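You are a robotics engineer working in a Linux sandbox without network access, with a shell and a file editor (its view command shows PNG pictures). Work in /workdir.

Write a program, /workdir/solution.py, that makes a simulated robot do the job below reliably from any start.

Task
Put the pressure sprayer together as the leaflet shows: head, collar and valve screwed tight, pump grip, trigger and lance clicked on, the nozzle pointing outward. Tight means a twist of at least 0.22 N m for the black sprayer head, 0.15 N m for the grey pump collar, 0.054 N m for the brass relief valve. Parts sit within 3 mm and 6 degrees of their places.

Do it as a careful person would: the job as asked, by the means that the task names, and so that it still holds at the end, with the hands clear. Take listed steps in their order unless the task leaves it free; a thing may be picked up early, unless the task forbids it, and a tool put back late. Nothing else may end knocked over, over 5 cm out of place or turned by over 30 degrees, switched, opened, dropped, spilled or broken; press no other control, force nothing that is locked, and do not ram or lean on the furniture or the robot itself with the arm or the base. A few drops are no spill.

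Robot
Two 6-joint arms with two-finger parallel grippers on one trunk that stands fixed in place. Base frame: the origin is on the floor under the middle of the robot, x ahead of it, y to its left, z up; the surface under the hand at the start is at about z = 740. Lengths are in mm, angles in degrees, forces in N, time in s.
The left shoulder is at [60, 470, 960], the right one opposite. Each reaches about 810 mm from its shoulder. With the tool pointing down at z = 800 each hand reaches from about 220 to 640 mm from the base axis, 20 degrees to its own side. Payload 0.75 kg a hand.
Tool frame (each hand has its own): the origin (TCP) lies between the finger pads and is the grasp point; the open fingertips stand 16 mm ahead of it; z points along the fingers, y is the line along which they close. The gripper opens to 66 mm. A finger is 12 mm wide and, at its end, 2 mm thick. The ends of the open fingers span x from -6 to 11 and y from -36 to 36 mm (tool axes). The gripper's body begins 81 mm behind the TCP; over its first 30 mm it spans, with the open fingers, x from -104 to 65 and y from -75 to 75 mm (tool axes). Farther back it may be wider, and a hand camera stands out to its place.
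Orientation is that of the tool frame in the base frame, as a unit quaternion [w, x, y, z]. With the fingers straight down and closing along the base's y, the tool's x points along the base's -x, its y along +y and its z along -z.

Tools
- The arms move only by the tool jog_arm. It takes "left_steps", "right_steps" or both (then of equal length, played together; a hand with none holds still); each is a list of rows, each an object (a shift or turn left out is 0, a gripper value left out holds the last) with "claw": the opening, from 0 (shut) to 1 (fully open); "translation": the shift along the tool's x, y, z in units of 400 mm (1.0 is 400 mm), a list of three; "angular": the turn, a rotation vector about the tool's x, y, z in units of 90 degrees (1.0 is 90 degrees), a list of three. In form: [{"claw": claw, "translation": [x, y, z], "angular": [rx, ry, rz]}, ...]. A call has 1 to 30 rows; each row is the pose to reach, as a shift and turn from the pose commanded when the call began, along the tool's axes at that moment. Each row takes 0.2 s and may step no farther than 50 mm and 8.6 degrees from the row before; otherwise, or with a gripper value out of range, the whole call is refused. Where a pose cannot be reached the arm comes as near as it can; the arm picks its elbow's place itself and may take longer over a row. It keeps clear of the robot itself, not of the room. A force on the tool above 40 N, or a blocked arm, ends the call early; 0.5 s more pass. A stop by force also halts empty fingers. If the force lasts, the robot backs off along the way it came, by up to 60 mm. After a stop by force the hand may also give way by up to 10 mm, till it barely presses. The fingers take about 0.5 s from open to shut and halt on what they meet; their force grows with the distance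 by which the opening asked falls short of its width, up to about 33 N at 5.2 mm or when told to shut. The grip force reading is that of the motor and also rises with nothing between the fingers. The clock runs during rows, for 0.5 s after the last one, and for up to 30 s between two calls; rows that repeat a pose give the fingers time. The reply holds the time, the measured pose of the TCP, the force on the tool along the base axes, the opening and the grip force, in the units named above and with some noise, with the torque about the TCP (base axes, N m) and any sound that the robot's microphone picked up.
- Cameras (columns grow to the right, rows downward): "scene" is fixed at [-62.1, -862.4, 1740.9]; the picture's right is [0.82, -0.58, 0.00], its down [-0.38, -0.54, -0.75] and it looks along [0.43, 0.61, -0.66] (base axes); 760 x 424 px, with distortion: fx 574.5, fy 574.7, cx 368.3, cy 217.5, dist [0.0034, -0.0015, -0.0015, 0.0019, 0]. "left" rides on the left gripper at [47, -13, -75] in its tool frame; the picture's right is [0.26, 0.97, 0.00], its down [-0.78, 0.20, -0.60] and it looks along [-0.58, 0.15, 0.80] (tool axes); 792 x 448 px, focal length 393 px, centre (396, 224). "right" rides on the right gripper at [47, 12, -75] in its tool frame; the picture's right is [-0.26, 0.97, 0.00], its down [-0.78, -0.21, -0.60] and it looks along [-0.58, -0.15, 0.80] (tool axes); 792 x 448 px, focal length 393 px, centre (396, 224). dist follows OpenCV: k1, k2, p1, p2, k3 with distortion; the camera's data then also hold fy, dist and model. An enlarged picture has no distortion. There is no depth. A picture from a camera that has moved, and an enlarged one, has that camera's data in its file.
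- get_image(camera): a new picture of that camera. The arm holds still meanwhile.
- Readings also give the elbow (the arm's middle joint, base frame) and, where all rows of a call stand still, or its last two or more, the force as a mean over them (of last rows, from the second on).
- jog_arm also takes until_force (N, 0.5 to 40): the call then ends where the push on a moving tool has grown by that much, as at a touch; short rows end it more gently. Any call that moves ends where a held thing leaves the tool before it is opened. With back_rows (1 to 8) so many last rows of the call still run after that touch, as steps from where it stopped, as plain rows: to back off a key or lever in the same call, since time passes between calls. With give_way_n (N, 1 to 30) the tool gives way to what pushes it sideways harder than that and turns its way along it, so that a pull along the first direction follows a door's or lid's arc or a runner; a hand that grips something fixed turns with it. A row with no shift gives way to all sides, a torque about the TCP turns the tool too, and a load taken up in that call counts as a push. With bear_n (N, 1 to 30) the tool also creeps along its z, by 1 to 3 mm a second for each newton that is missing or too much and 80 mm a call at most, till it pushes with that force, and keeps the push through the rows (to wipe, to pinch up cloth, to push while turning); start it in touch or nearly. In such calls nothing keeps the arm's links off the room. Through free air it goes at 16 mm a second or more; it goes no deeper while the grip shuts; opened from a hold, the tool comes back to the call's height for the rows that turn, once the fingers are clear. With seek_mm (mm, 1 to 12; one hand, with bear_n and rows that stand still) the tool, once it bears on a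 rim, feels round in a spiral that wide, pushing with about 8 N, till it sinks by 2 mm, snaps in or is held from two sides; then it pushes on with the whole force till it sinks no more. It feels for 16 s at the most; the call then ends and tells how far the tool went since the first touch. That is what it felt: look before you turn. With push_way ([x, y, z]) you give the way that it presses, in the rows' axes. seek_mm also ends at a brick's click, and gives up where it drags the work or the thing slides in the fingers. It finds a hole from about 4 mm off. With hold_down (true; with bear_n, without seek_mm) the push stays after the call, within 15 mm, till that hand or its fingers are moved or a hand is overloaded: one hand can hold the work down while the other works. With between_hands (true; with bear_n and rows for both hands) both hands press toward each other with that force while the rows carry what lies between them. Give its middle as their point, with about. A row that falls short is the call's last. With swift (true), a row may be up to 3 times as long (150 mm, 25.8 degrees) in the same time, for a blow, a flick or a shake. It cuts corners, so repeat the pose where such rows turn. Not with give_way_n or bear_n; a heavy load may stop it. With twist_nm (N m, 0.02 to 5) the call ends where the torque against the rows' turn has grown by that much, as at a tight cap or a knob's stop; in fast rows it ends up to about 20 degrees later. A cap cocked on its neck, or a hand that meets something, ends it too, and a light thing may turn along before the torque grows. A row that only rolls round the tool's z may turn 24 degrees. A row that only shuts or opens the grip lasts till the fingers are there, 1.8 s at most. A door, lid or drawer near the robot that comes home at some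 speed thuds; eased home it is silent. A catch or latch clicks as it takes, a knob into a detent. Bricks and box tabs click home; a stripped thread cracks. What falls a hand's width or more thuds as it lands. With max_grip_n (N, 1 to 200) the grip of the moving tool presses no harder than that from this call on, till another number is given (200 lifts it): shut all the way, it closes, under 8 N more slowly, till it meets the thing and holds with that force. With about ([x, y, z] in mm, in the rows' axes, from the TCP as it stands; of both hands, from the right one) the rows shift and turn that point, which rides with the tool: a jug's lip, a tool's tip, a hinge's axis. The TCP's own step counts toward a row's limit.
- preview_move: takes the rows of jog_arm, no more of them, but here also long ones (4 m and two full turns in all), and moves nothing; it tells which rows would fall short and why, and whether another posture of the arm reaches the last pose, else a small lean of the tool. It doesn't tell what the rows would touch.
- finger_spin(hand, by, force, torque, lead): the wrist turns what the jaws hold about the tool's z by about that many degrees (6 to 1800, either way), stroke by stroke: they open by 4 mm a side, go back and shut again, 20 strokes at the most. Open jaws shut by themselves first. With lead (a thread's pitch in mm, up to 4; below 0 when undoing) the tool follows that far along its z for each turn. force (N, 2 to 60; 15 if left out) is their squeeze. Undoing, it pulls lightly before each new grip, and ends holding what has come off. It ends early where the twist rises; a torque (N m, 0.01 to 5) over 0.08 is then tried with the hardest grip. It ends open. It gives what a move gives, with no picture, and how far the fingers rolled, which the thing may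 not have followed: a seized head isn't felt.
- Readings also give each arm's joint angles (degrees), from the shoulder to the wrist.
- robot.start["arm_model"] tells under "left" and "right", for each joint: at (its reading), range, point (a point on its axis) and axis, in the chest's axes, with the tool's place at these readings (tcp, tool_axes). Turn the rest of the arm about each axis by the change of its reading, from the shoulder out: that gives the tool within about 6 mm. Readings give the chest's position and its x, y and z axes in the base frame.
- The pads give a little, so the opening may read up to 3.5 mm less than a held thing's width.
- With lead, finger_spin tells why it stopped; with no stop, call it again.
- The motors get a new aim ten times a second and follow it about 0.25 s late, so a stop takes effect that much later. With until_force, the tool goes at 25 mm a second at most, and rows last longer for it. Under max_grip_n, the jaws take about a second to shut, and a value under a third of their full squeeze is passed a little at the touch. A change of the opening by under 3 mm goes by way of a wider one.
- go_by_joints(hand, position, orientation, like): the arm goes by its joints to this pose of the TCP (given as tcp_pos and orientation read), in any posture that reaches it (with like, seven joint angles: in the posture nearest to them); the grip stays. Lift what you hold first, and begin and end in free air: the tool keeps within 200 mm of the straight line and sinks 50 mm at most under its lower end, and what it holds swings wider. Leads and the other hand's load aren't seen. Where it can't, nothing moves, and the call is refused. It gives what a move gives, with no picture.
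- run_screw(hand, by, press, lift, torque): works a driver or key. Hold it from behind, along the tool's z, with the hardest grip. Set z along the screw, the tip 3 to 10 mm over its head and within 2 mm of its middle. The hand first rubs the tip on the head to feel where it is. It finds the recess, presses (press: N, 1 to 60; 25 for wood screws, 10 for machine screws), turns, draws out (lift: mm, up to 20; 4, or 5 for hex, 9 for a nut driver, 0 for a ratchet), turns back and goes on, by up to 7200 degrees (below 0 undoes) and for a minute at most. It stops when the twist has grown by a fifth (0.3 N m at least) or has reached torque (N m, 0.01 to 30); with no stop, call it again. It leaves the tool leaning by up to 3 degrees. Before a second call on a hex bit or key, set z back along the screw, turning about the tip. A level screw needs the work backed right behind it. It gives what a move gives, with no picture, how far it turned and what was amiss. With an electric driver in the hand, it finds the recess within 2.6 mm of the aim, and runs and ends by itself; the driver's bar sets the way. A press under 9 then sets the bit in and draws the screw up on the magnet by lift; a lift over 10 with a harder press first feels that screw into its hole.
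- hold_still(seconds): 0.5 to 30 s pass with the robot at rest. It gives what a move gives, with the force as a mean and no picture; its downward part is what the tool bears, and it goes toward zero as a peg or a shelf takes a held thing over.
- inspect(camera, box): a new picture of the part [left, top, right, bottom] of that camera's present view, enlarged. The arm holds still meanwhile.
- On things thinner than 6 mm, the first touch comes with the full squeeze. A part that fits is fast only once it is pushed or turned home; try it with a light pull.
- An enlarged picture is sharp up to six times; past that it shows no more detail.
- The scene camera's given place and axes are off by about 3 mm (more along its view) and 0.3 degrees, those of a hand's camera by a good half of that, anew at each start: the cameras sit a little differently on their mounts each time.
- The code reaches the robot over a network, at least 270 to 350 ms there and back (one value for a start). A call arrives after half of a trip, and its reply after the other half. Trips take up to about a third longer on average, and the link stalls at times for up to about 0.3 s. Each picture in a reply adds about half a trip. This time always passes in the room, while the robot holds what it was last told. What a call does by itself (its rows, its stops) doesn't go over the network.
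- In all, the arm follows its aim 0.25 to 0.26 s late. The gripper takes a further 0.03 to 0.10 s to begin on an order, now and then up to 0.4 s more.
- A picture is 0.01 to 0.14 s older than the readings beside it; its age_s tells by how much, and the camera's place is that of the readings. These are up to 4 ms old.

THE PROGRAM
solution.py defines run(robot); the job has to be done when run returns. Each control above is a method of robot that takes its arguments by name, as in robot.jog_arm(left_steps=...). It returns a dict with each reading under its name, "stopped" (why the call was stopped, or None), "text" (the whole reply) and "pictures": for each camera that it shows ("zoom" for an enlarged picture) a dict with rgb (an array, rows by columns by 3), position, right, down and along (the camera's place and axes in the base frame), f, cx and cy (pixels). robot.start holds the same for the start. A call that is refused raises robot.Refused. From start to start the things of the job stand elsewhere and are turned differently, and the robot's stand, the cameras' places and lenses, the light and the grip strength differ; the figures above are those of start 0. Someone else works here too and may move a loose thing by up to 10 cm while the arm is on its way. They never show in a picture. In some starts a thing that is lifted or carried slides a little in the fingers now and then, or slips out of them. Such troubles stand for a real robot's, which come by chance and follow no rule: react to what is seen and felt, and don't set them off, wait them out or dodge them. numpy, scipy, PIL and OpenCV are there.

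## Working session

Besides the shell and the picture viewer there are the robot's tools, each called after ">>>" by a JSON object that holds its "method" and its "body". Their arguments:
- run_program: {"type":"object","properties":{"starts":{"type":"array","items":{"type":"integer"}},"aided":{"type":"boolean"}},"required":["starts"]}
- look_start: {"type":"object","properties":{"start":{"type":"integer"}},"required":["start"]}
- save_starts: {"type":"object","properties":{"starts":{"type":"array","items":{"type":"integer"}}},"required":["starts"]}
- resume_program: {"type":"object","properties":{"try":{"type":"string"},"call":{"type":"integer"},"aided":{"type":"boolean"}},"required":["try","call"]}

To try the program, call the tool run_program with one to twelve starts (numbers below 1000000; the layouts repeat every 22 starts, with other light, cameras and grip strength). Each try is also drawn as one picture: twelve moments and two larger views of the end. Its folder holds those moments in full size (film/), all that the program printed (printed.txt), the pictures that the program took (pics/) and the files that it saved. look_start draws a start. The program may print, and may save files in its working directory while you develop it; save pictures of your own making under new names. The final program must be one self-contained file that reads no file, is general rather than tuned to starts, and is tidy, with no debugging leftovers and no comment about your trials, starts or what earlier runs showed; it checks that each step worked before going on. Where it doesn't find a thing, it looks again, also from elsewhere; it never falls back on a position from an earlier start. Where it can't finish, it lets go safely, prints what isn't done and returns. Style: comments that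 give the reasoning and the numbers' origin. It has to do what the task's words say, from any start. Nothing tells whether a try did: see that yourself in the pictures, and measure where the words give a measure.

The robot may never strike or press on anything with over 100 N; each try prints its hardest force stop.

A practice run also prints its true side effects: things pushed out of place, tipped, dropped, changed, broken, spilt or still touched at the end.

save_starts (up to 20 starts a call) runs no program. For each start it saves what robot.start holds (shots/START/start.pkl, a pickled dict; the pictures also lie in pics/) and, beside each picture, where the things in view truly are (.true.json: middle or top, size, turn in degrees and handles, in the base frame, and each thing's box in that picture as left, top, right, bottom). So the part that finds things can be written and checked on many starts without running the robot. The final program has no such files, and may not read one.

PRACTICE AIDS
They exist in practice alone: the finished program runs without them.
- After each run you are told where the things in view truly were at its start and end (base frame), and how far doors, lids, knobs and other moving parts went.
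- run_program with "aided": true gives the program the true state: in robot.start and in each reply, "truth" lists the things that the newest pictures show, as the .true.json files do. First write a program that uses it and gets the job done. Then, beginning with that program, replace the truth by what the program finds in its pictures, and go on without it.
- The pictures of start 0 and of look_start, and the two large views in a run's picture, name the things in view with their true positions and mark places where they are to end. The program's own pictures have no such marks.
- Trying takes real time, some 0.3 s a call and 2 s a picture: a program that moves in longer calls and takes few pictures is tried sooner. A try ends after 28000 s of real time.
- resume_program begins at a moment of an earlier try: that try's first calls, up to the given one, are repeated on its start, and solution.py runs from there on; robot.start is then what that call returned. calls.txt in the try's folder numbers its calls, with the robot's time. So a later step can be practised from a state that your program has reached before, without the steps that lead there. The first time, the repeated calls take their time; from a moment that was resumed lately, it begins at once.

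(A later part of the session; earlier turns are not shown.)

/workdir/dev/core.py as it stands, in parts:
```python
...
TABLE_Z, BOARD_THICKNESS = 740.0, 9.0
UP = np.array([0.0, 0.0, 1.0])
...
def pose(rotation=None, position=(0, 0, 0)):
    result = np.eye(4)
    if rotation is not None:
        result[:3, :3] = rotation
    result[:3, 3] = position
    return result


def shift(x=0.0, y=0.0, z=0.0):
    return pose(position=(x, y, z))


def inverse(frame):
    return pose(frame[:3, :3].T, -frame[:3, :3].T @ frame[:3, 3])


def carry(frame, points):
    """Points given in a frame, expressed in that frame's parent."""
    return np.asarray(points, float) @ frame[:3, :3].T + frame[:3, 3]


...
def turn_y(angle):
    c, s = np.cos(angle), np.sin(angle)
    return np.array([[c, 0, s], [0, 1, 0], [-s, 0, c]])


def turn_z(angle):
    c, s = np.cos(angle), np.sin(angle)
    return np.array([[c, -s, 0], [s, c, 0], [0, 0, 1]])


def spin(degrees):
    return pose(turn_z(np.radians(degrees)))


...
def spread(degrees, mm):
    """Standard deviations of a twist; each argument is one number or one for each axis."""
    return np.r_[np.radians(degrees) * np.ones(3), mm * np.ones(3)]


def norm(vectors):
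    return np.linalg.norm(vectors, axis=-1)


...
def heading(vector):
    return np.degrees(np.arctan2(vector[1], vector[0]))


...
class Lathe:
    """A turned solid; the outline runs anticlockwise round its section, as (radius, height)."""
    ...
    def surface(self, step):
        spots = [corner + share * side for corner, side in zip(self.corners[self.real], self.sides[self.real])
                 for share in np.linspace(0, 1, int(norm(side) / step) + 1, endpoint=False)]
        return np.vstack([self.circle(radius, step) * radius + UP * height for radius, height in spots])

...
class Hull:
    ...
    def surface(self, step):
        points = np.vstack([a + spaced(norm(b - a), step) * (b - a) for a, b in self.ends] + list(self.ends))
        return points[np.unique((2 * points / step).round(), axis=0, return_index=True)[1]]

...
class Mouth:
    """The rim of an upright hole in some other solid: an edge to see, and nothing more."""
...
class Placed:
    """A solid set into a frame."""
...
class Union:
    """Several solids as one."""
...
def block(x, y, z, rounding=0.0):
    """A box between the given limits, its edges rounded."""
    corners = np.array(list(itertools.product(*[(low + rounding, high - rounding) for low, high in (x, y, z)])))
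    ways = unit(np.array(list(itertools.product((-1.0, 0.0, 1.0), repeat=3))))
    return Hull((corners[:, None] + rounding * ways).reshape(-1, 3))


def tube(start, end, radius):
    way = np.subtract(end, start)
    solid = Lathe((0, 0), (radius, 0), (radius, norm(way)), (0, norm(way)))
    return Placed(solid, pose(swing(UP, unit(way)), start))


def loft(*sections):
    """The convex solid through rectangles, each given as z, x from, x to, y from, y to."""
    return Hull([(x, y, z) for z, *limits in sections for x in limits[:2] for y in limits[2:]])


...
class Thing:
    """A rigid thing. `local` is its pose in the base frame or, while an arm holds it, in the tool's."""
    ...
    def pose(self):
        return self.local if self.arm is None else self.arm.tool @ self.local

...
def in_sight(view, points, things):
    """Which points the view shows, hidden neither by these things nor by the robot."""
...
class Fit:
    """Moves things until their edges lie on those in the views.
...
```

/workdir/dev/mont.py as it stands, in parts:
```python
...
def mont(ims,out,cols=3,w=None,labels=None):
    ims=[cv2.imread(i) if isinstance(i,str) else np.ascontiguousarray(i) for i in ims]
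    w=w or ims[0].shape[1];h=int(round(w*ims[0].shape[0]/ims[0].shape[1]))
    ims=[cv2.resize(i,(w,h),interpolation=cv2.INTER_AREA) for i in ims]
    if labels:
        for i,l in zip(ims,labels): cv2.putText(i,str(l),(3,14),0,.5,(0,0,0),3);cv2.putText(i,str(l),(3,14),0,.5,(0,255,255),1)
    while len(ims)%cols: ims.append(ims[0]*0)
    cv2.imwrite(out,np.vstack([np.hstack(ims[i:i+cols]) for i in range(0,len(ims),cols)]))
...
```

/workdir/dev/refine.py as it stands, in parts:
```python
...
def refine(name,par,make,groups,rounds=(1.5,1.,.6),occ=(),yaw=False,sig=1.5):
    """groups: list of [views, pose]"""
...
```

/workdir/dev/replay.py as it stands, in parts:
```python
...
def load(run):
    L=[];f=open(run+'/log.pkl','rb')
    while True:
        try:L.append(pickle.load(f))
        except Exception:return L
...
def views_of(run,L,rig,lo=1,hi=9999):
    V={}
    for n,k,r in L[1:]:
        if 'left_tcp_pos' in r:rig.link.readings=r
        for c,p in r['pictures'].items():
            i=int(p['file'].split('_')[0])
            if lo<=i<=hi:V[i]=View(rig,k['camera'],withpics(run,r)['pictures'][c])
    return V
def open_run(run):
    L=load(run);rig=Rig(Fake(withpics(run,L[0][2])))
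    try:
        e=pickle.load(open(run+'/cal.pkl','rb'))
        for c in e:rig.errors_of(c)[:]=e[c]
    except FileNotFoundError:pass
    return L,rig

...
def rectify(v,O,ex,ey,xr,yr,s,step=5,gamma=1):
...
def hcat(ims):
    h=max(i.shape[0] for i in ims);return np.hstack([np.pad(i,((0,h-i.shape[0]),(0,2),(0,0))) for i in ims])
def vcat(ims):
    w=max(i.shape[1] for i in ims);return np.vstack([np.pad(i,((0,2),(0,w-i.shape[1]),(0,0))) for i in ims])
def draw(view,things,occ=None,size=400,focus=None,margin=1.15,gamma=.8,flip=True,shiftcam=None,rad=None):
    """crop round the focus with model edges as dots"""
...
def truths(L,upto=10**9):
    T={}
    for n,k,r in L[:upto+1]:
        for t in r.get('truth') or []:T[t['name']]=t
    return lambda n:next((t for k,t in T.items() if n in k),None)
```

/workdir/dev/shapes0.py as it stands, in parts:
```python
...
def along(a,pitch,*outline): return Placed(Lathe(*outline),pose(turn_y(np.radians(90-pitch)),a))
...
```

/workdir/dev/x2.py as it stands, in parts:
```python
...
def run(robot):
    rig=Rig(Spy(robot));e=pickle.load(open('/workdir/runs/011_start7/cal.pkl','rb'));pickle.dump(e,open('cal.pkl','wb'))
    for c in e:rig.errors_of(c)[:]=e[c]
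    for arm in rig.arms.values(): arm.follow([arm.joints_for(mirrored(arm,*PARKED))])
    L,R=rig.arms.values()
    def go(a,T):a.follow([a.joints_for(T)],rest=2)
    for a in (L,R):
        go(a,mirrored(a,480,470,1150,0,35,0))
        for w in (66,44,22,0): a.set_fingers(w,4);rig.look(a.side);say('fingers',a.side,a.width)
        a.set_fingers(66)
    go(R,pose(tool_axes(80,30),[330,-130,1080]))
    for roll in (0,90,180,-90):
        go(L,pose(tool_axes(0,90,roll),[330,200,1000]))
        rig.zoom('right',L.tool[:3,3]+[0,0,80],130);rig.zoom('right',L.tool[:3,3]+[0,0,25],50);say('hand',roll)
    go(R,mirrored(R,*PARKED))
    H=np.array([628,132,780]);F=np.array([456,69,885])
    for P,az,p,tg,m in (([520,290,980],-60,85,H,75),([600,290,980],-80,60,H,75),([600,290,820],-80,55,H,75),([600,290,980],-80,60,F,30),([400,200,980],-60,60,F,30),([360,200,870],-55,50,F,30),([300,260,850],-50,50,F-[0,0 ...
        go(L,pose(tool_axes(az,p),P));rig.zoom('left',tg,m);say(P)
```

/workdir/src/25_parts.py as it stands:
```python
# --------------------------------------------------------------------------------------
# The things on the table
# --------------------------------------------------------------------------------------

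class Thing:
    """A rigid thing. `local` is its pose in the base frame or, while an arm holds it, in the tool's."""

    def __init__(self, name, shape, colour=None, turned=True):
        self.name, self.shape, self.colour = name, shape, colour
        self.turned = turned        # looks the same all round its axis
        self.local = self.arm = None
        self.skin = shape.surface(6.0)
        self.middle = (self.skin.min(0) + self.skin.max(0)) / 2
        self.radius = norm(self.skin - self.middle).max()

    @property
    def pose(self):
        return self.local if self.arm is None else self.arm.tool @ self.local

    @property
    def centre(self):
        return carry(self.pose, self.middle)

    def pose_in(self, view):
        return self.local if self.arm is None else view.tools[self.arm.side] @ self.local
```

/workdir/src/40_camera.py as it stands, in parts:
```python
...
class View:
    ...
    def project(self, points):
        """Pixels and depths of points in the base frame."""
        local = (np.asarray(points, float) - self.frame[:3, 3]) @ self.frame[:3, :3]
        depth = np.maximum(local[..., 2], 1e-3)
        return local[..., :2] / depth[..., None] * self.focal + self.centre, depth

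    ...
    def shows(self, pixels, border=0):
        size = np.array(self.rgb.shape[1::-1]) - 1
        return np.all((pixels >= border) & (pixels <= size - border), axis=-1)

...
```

View /workdir/v/a.png

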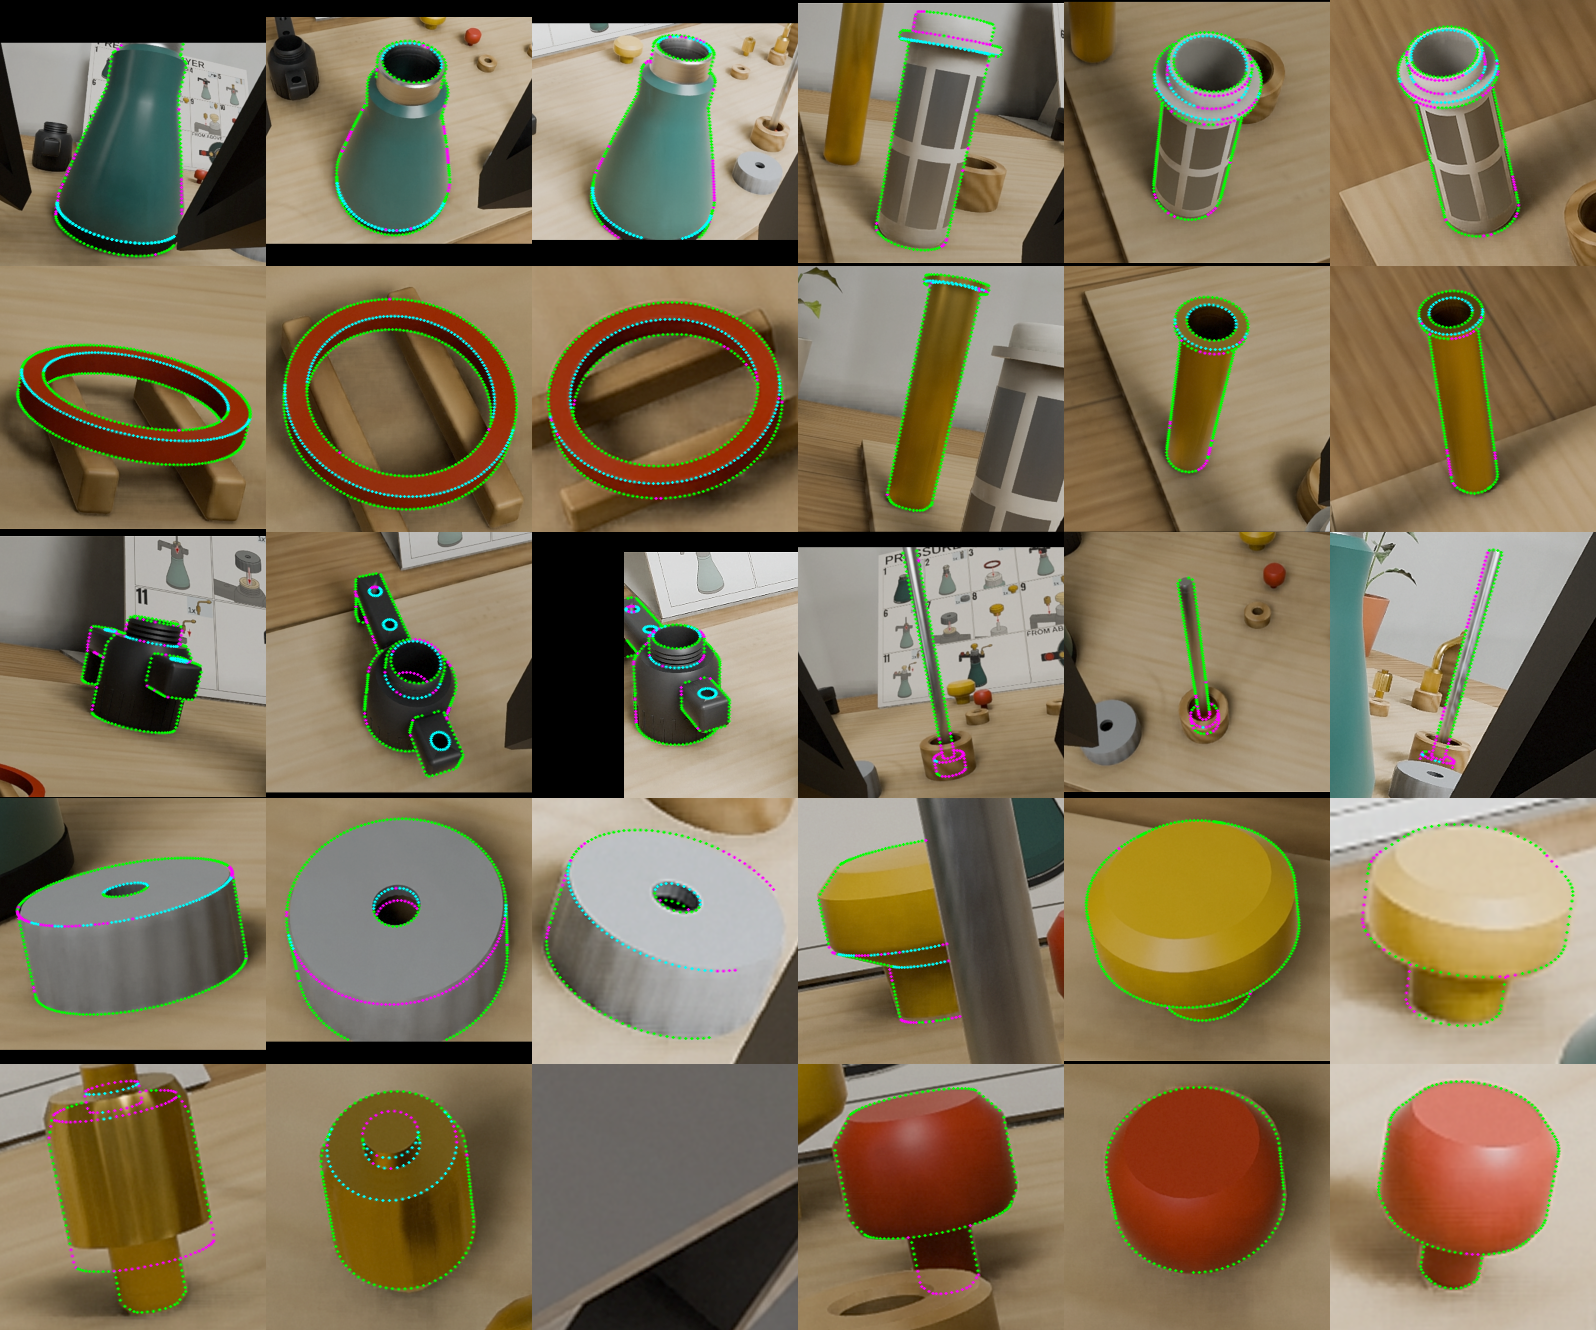

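```bash
cd /workdir && cat > /tmp/m.py <<'E'
from refine import *
run='runs/011_start7';L,rig=open_run(run);V=views_of(run,L,rig,1,59);T=truths(L)
b=Thing('board',block((-160,160),(-420,420),(-9,0),1));t=T('board');b.local=pose(turn_z(np.radians(t['yaw']+90)),t['centre'][:2]+[749])
f=Fit([V[i] for i in list(range(5,27))+[3,4]],{b:spread([0,0,.5],np.array([3,3,.1]))},[]);print(b.local[:3,3],heading(b.local[:3,0]),f.quality)
B=b.local;ex,ey=B[:3,0],B[:3,1]
xs=np.arange(-370,260,1/1.3);ys=np.arange(-620,620,1/1.3);P=B[:3,3]-ys[None,:,None]*ey+xs[::-1,None,None]*ex
st=[]
for i in range(1,27):
    u,d=V[i].project(P);u=u.astype(np.float32);im=cv2.remap(V[i].rgb[:,:,::-1],u,None,cv2.INTER_LINEAR).astype(np.float32);im[~V[i].shows(u)|(im.max(2)<60)]=np.nan;st.append(im.astype(np.float16))
st=np.array(st);im=np.vstack([np.nan_to_num(np.nanmedian(st[:,a:a+100].astype(np.float32),0)) for a in range(0,len(xs),100)]).astype(np.uint8)
for x in range(-350,260,50):cv2.line(im,(0,int((260-x)*1.3)),(9999,int((260-x)*1.3)),(255,128,0));cv2.putText(im,str(x),(0,int((260-x)*1.3)),0,.4,(255,0,0))
for y in range(-600,620,50):cv2.line(im,(int((620-y)*1.3),0),(int((620-y)*1.3),9999),(255,128,0));cv2.putText(im,str(y),(int((620-y)*1.3),10),0,.4,(255,0,0))
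O=carry(B,[20,-300,0]);print([(V[i].frame[:3,3]-O)@B[:3,:3] for i in (57,58,59)])
Os=carry(B,[-90,230,8])
cv2.imwrite('v/a.png',vcat([im,hcat([rectify(V[57],O,-ey,UP,(-20,65),(-5,85),7,5,.8),rectify(V[58],O+UP*65,-ey,ex,(-20,65),(-40,30),6,5,.8),rectify(V[34],Os,-ey,ex,(-35,35),(-35,35),7,5,.8)])]))
E
./py /tmp/m.py 2>&1 | grep -v -i warn
```

```text
  st=np.array(st);im=np.vstack([np.nan_to_num(np.nanmedian(st[:,a:a+100].astype(np.float32),0)) for a in range(0,len(xs),100)]).astype(np.uint8)
[543.26  29.99 748.97] 1.2199357931348254 {<core.Thing object at 0x7ff779f07cb0>: np.float64(0.7256169704079608)}
[array([-303.76,  -52.78,   83.81]), array([-137.72,  -97.7 ,  254.55]), array([-309.21, -196.38,  934.55])]
```

View /workdir/v/a.png

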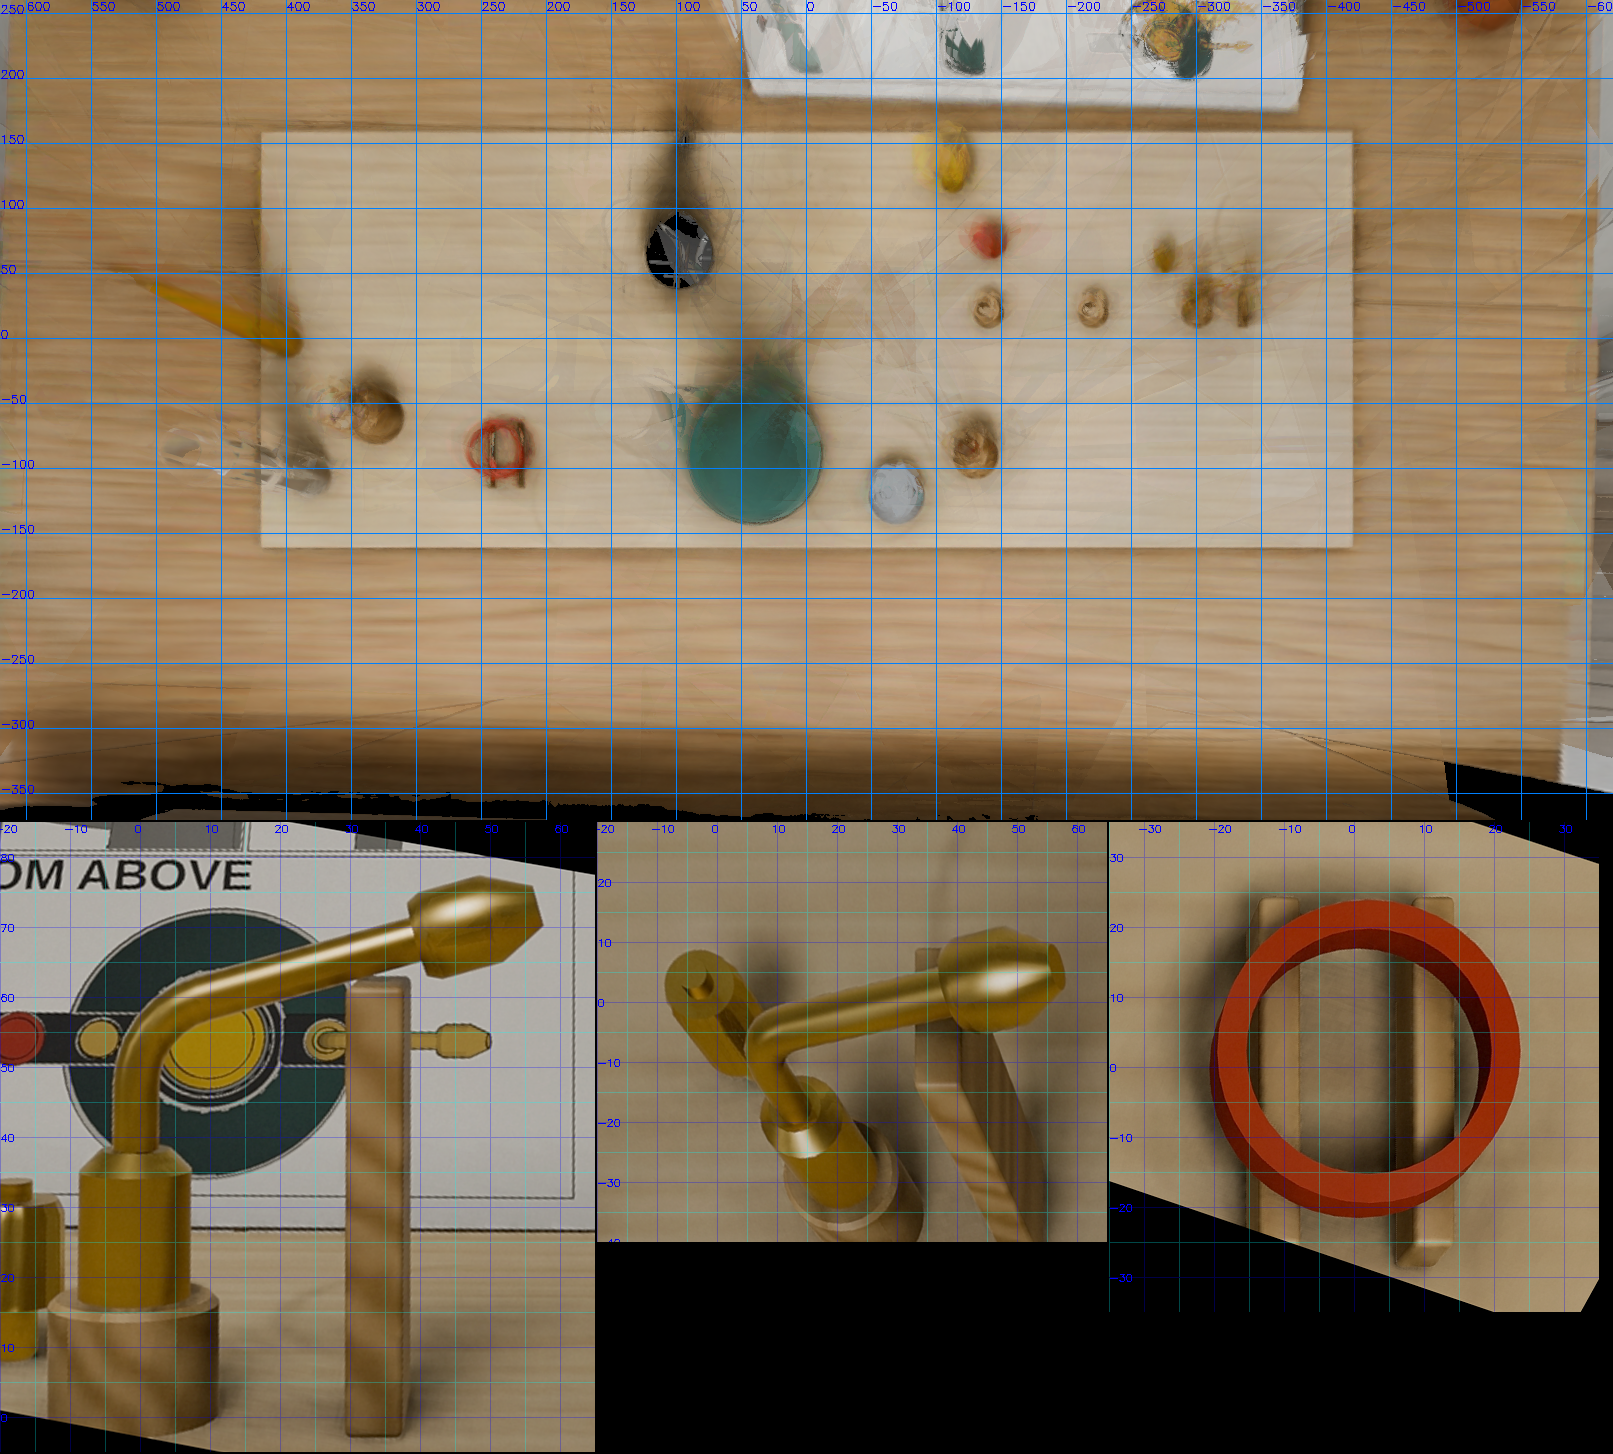

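```bash
cd /workdir && cat > /tmp/m.py <<'E'
from refine import *
from shapes0 import along
run='runs/011_start7';L,rig=open_run(run);V=views_of(run,L,rig,1,59);T=truths(L)
run='runs/012_start7';L2,rig2=open_run(run);V2=views_of(run,L2,rig2,17,24)
B=pose(turn_z(np.radians(1.22)),[543.26,29.99,749]);ims=[]
def go(n,par,make,vs,P,yaw=False,occ=()):
    th=Thing(n,make(**par));th.local=P;Fit(vs,{th:spread([.2,.2,2 if yaw else 0],np.array([1.,1.,.4]))},occ);g=[[vs,th.local]]
    refine(n,par,make,g,yaw=yaw,occ=occ);print('   ',(inverse(B)@g[0][1])[:3,3]);ims.extend(draw(v,[g[0][3]],list(occ)+[g[0][3]],size=330) for v in g[0][2][:2]);return g[0][3]
cup=lambda r,h,ri:Lathe((0,0),(r,0),(r,h),(ri,h),(ri-1.5,h-2),(ri-1.5,1),(0,1))
go('c big',dict(r=19,h=22,ri=15),cup,[V[i] for i in (30,32,31,3)],B@shift(-60,330))
go('c rod',dict(r=16.5,h=20,ri=12),cup,[V[42],V[43],V2[23],V2[24]],B@shift(-90,-130))
go('c 1',dict(r=10.5,h=9,ri=6),cup,[V[42],V[43],V2[18],V2[19],V2[24]],B@shift(20,-140))
go('c 2',dict(r=10.5,h=9,ri=6),cup,[V2[19],V2[18],V[4]],B@shift(20,-220))
c=go('c 3',dict(r=12,h=15.5,ri=7),cup,[V[57],V[58],V2[24]],B@shift(20,-300))
go('valve',dict(r0=3.7,z0=8.5,r1=7.9,zz=23,rr=7,z1=25,r2=3,z2=28),lambda r0,z0,r1,zz,rr,z1,r2,z2:Lathe((0,0),(r0-1,0),(r0,1),(r0,z0),(r1,z0),(r1,zz),(rr,z1),(r2,z1),(r2,z2),(0,z2)),[V[51],V[52]],shift(603.2,-243.3,749))
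def lance(r,z1,r2,z2,rt,z3,x4,z4,x5,z5,x6,z6,n0,n1,l1,n2,l2):
    return Union(Lathe((0,0),(3.5,0),(4.5,1),(4.5,14),(r,14),(r,z1),(r2,z2),(0,z2)),tube((0,0,35),(0,0,z3),rt),tube((0,0,z3),(x4,0,z4),rt),tube((x4,0,z4),(x5,0,z5),rt),tube((x5,0,z5),(x6,0,z6),rt),along((x6,0,z6),13,(0,0),(n0,0),(n1,l1),(n2,l2),(0,l2)))
go('lance',dict(r=8,z1=33,r2=5,z2=36.3,rt=3.2,z3=49,x4=3,z4=54.5,x5=9,z5=58,x6=39.5,z6=65,n0=5.5,n1=6.5,l1=11,n2=3,l2=18),lance,[V[57],V[58]],B@shift(20,-299,2)@spin(-90),True,[c])
mont(ims[::2][:5]+ims[-4:],'v/a.png',5)
E
./py /tmp/m.py 2>&1 | grep -v -i warn
```

```text
c big q [0.32] mad 0.102 r=18.8,h=22.0,ri=16.5
    [-61.73 328.36  -0.43]
c rod q [0.57] mad 0.055 r=17.3,h=20.7,ri=11.2
    [ -91.45 -128.99    0.95]
c 1 q [0.44] mad 0.068 r=11.5,h=9.4,ri=10.4
    [  19.02 -139.26    0.61]
c 2 q [0.6] mad 0.069 r=11.4,h=9.2,ri=9.9
    [  19.45 -220.66    0.92]
c 3 q [0.59] mad 0.054 r=12.0,h=15.9,ri=7.4
    [  19.15 -299.2     0.6 ]
valve q [0.77] mad 0.032 r0=3.7,z0=8.9,r1=7.9,zz=22.4,rr=7.0,z1=24.9,r2=2.9,z2=27.9
    [  53.71 -274.49   -0.61]
lance q [0.63] mad 0.092 r=7.8,z1=33.7,r2=4.8,z2=36.1,rt=3.0,z3=48.4,x4=3.2,z4=54.6,x5=8.8,z5=57.3,x6=40.0,z6=65.9,n0=6.2,n1=6.4,l1=10.1,n2=2.5,l2=17.8
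    [  19.46 -299.51    2.39]
```

View /workdir/v/a.png

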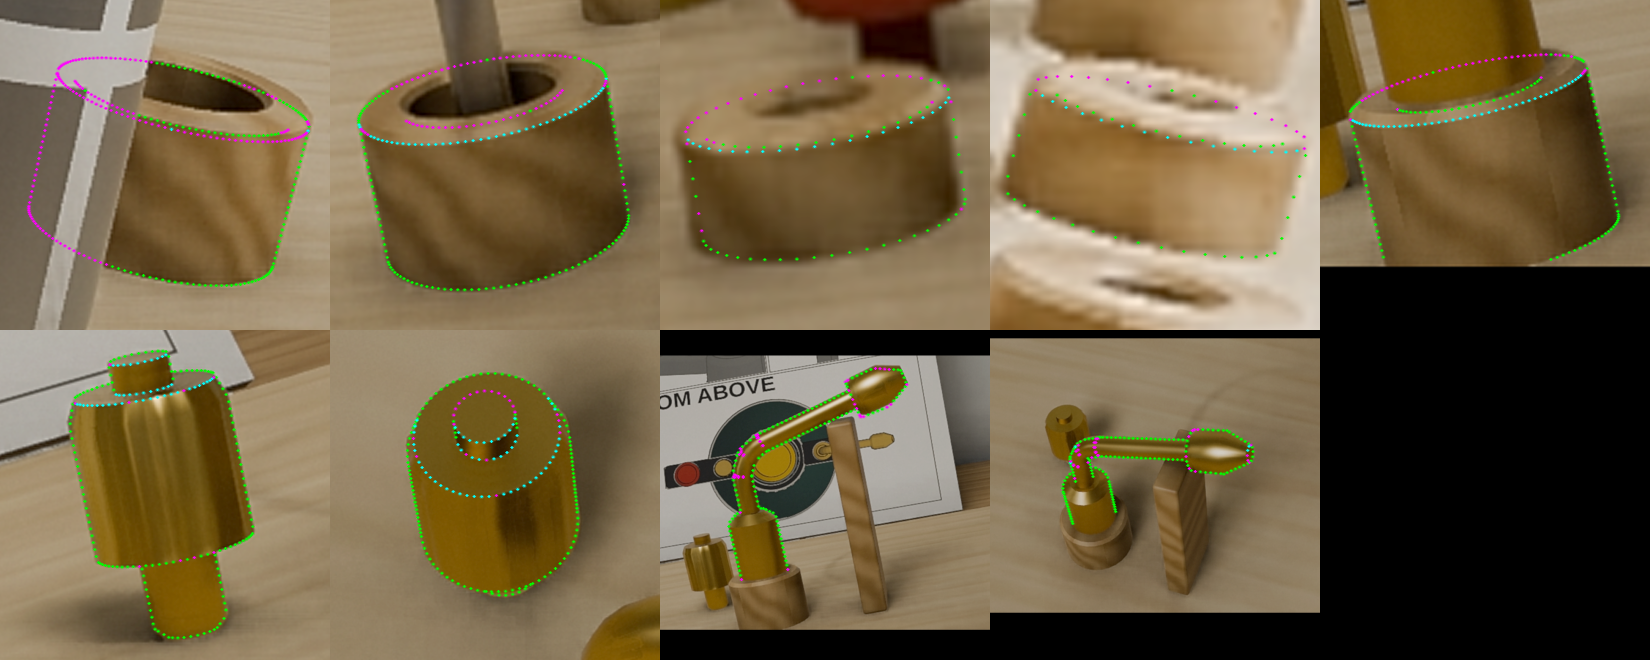

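```bash
cd /workdir && cat >> src/25_parts.py <<'E'
def cup(x, y, radius, height, bore):
    outline = (0, 0), (radius, 0), (radius, height), (bore, height), (bore, 0.1), (0, 0.1)
    return Placed(Lathe(*outline), shift(x, y))


# Where the handle and the short arm of the head have their holes (x), and their top (z).
VALVE_HOLE, TRIGGER_HOLE, LANCE_HOLE, DECK = -40.3, -70.3, 40.8, 46.0


def make_parts():
    """The parts in the leaflet's order. Sizes were measured in enlarged pictures; each frame
    stands at the part's foot with z along its axis, x towards the lance's side."""
    nozzle = Placed(Lathe((0, 0), (5.6, 0), (6.5, 10), (2.7, 18), (0, 18)), pose(turn_y(np.radians(76)), (40, 0, 65.7)))
    bends = [(0, 0, 35), (0, 0, 48.4), (3.2, 0, 54.6), (8.8, 0, 57.5), (40.5, 0, 65.9)]
    return [
        Thing("flask", colour="teal", shape=Lathe(
            (0, 0), (52, 0), (52, 9.8), (51.8, 9.8), (51.8, 16.7), (39.3, 64), (26.9, 106), (26.9, 128),
            (21.2, 133), (21.2, 149), (20.4, 150), (18.3, 150), (18.3, 10), (0, 10))),
        Thing("strainer", colour="pale", shape=Lathe(
            (0, 0), (16.8, 0), (16.8, 85), (21, 85), (21, 88), (16, 88), (16, 96), (14, 96), (14, 3), (0, 3))),
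        Thing("seal", colour="red", shape=Lathe((17, 0), (21, 0), (21, 4.4), (17, 4.4))),
        Thing("head", colour="black", turned=False, shape=Union(
            Lathe((22, 0), (26.4, 0), (26.4, 19), (26, 21), (26, 43.5), (21.9, 50), (16.5, 50), (16.5, 60.5),
                  (14, 62), (14, 28), (22, 28)),
            block((-87.6, -24), (-9.3, 9.3), (28.3, DECK), 2), block((24, 51.8), (-9.3, 9.3), (26.3, DECK), 2),
            block((-87.3, -76.3), (-8.7, 8.7), (4.5, 33), 2),
            Mouth((VALVE_HOLE, 0, DECK), 4.1), Mouth((TRIGGER_HOLE, 0, DECK), 4.1), Mouth((LANCE_HOLE, 0, DECK), 4.9))),
        Thing("barrel", colour="yellow", shape=Lathe(
            (0, 0), (10.4, 0), (12.6, 3), (12.6, 115), (16.1, 115), (16.1, 118), (11, 118), (11, 4), (0, 4))),
        Thing("rod", colour="pale", shape=Lathe((0, 0), (10, 0), (10, 10), (4, 10), (4, 141), (3, 142), (0, 142))),
        Thing("collar", colour="pale", shape=Lathe((17, 0), (21.1, 0), (21.1, 17), (4.5, 17), (4.5, 12.5), (17, 12.5))),
        Thing("grip", colour="yellow", shape=Lathe(
            (4.3, 0), (9, 0), (9, 10.5), (19, 15.6), (19, 25.3), (14.3, 30), (0, 30), (0, 12), (4.3, 12))),
        Thing("valve", colour="yellow", shape=Lathe(
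            (0, 0), (2.7, 0), (3.7, 1), (3.7, 9), (7.9, 9), (7.9, 22.4), (7, 25), (3, 25), (3, 28), (0, 28))),
        Thing("trigger", colour="red", shape=Lathe(
            (0, 0), (2.6, 0), (3.6, 1), (3.6, 9), (9.2, 9), (10.3, 11), (10.3, 20), (7.8, 23), (0, 23))),
        Thing("lance", colour="yellow", turned=False, shape=Union(
            Lathe((0, 0), (3.5, 0), (4.5, 1), (4.5, 14), (7.8, 14), (7.8, 33.7), (4.8, 36), (0, 36)),
            nozzle, *[tube(start, end, 3.1) for start, end in zip(bends, bends[1:])])),
    ]


def make_fixtures():
    """What belongs to the board, in the frame of the middle of its top (x away from the robot)."""
    return [
        Thing("board", block((-160, 160), (-420, 420), (-BOARD_THICKNESS, 0), 1), turned=False),
        Thing("rails", Union(*[block((-115, -65), (y - 3, y + 3), (0, 8)) for y in (219, 241)])),
        Thing("barrel cup", cup(-60, 330, 19, 23, 13.5)), Thing("rod cup", cup(-90, -130, 17.3, 21, 11.2)),
        Thing("valve cup", cup(20, -140, 11.5, 10, 5)), Thing("trigger cup", cup(20, -220, 11.5, 10, 5)),
        Thing("lance cup", Union(cup(20, -300, 12, 16, 5.5), block((9, 31), (-338.5, -329.5), (0, 62)))),
        Thing("leaflet", loft((-9, 172, 400, -395, 55), (260, 340, 400, -395, 55))),
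    ]


E
./build; cat > dev/gt.py <<'E'
from replay import *
def ground(run):
    L,rig=open_run(run);V=list(views_of(run,L,rig,1,26).values());T=truths(L,52)
    try:P=pickle.load(open(run+'/gt.pkl','rb'))
    except FileNotFoundError:P=None
    parts=make_parts()
    if P is None:
        for th in parts:
            t=T(th.name);best=None
            for R in ([turn_z(np.radians(t['yaw']))] if t['tilt']<3 else [turn_z(a)@turn_y(np.radians(t['tilt']))@turn_z(np.radians(t['yaw'])-a) for a in (np.arange(0,6.28,.39) if t['tilt']>40 else [np.pi])]):
                th.local=pose(R,t['centre'])@shift(*-th.middle)
                vs=[v for v in V if in_sight(v,th.centre[None],[p for p in parts if p is not th])[0]];vs=sorted(vs,key=lambda v:norm(v.frame[:3,3]-th.centre)/v.focal)[:6]
                a=5 if t['tilt']>2 else .3
                q=Fit(vs,{th:spread([a,a,0 if th.turned else 2],np.array([3,3,2]))},parts).quality[th]
                if best is None or q>best[0]:best=q,th.local
            th.local=best[1];print(th.name[:4],'%.2f'%best[0],(th.centre-t['centre']).round().astype(int),end=' ')
        print();pickle.dump({p.name:p.local for p in parts},open(run+'/gt.pkl','wb'))
    else:
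        for p in parts:p.local=P[p.name]
    return L,rig,V,T,parts
E
cat > /tmp/m.py <<'E'
from gt import *
D={}
for run in sorted(glob.glob('runs/013_*')):
    L,rig,V,T,parts=ground(run)
    g=np.array([[x,y,749] for x in range(470,700,12) for y in range(-320,350,12)],float)
    tb=np.array([[x,y,740] for x in range(280,380,12) for y in range(-420,450,25)],float)
    rod=parts[5].local[:3,3];cups=np.vstack([cup(0,0,17.4,21,11).surface(5)+rod,cup(110,-170,12.1,16,5).surface(5)+rod])
    for v in V:
        ok=in_sight(v,g,parts)
        if ok.sum()<50:continue
        px=lambda P:v.rgb[tuple(v.project(P)[0].round().astype(int).T[::-1])].astype(float)
        ref=np.median(px(g[ok]),0);D.setdefault('ref',[]).append(ref[None])
        D.setdefault('board',[]).append(px(g[ok][::5])/ref);D.setdefault('table',[]).append(px(tb[in_sight(v,tb,parts)])/ref);D.setdefault('cups',[]).append(px(cups[in_sight(v,cups,parts)][::3])/ref)
        for p in parts:
            P=carry(p.local,p.skin[::max(1,len(p.skin)//100)]*[.8 if p.name!='seal' and p.turned else 1,.8 if p.name!='seal' else 1,1]);P=P[P[:,2]>p.local[2,3]+(22 if p.name in('rod','lance') else 2)]
            D.setdefault(p.name,[]).append(px(P[in_sight(v,P,[q for q in parts if q is not p])])/ref)
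D={k:np.vstack(v) for k,v in D.items()};pickle.dump(D,open('/tmp/col.pkl','wb'))
print(np.percentile(D.pop('ref'),[0,10,50,90,100],axis=0))
ims=[]
for k,c in D.items():
    l=np.log(c+.03);a=l[:,0]-l[:,1];b=(l[:,0]+l[:,1])/2-l[:,2];m=l[:,:2].mean(1)
    for x,xr in ((a,(-1.2,1.6)),(m,(-2.2,.6))):
        H=np.histogram2d(b,x,bins=(140,100),range=((-1,2.5),xr))[0][::-1];im=cv2.applyColorMap(cv2.resize((255*np.log1p(H)/np.log1p(H.max())).astype(np.uint8),None,fx=2,fy=2,interpolation=0),cv2.COLORMAP_INFERNO)
        for t in np.arange(-2,3,.5):
            cv2.line(im,(0,int((2.5-t)*80)),(999,int((2.5-t)*80)),(255,255,255) if t==0 else (90,90,90));X=int((t-xr[0])/2.8*200);cv2.line(im,(X,0),(X,999),(255,255,255) if t==0 else (90,90,90))
        cv2.putText(im,k+(' r-g' if x is a else ' lum'),(2,14),0,.5,(0,255,0));ims.append(im)
mont(ims,'v/a.png',8)
E
time ./py /tmp/m.py
```

```text
flas 0.64 [ 3  3 -1] stra 0.62 [4 3 0] seal 0.68 [2 4 0] head 0.71 [ 1  4 -1] barr 0.60 [3 5 0] rod 0.54 [4 4 0] coll 0.59 [ 4  5 -1] grip 0.54 [4 4 0] valv 0.53 [5 3 2] trig 0.70 [5 3 0] lanc 0.45 [5 3 0] 
flas 0.67 [0 0 1] stra 0.57 [-1  1  2] seal 0.72 [-1  0  1] head 0.69 [0 1 1] barr 0.63 [0 2 1] rod 0.55 [0 0 1] coll 0.62 [ 0 -1  0] grip 0.57 [ 1 -1  0] valv 0.54 [2 0 3] trig 0.66 [1 1 3] lanc 0.48 [ 1 -1  1] 
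flas 0.62 [ 2 -4 -1] stra 0.47 [ 4 -4  1] seal 0.66 [ 4 -4  1] head 0.61 [ 3 -4  2] barr 0.58 [ 4 -5  2] rod 0.49 [ 1 -4  0] coll 0.65 [ 1 -4  0] grip 0.50 [ 1 -4  0] valv 0.46 [ 3 -3  2] trig 0.68 [ 1 -4  1] lanc 0.45 [ 0 -5  1] 
flas 0.61 [ 3 -6 -2] stra 0.47 [ 2 -7 -1] seal 0.66 [ 2 -6 -1] head 0.65 [ 2 -7 -2] barr 0.54 [ 3 -7 -2] rod 0.52 [ 0 -6 -1] coll 0.53 [ 1 -6 -1] grip 0.45 [ 0 -7 -1] valv 0.52 [ 1 -8  1] trig 0.67 [-2 -8  0] lanc 0.44 [-1 -8 -2] 
flas 0.63 [6 0 0] stra 0.53 [ 5 -1  1] seal 0.72 [5 0 1] head 0.62 [5 0 0] barr 0.59 [4 1 0] rod 0.51 [ 5 -1 -1] coll 0.56 [ 6 -1  1] grip 0.54 [7 0 0] valv 0.39 [ 6 -1  2] trig 0.60 [ 6 -1  1] lanc 0.40 [ 6 -1  1] 
flas 0.57 [7 1 0] stra 0.50 [8 1 7] seal 0.71 [8 1 5] head 0.71 [9 1 4] barr 0.62 [8 1 5] rod 0.50 [8 1 2] coll 0.68 [9 1 1] grip 0.58 [9 1 0] valv 0.15 [ 1  0 -1] trig 0.66 [9 2 3] lanc 0.45 [9 1 1] 
flas 0.61 [1 2 0] stra 0.48 [0 3 1] seal 0.66 [0 2 0] head 0.66 [-1  2  0] barr 0.55 [ 1  2 -1] rod 0.48 [ 0  2 -1] coll 0.59 [ 0  2 -1] grip 0.47 [ 2  2 -2] valv 0.48 [1 2 1] trig 0.58 [0 2 1] lanc 0.40 [0 1 0] 
flas 0.62 [-4 -3 -1] stra 0.51 [-1 -2 -1] seal 0.73 [-3 -3  0] head 0.68 [-3 -5 -1] barr 0.61 [-1 -2 -1] rod 0.51 [-6 -3 -1] coll 0.58 [-5 -2 -1] grip 0.52 [-4 -4 -1] valv 0.43 [-6 -4  1] trig 0.64 [-5 -3 -1] lanc 0.43 [-7 -4 -1] 
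flas 0.61 [-2  2 -3] stra 0.54 [-3  4 -2] seal 0.73 [-3  2 -2] head 0.67 [-3  4 -3] barr 0.64 [-2  4 -2] rod 0.49 [-1  1 -2] coll 0.58 [ 0  2 -3] grip 0.54 [-1  3 -3] valv 0.48 [1 0 0] trig 0.60 [ 0  2 -2] lanc 0.42 [ 2  1 -3] 
flas 0.59 [-3  0 -1] stra 0.56 [-2  1  0] seal 0.67 [-4  1  1] head 0.62 [-4  1  0] barr 0.58 [-4  1  0] rod 0.51 [-2  0  0] coll 0.59 [-2  0 -1] grip 0.53 [-2  0  0] valv 0.43 [-2  1  2] trig 0.57 [-2  1  1] lanc 0.43 [-2  0 -1] 
flas 0.66 [ 0  0 -1] stra 0.50 [-2  1  1] seal 0.59 [-1  1 -1] head 0.62 [-1  0 -1] barr 0.56 [-1  2  0] rod 0.44 [ 0  0 -1] coll 0.68 [ 0  0 -1] grip 0.53 [ 1  1 -1] valv 0.52 [1 0 2] trig 0.65 [0 1 0] lanc 0.46 [ 1  0 -1] 
[[135. 111.  71.]
 [166. 143. 111.]
 [191. 170. 141.]
 [220. 195. 168.]
 [255. 245. 212.]]
real	0m31.339s
user	0m53.943s
sys	0m0.132s
```

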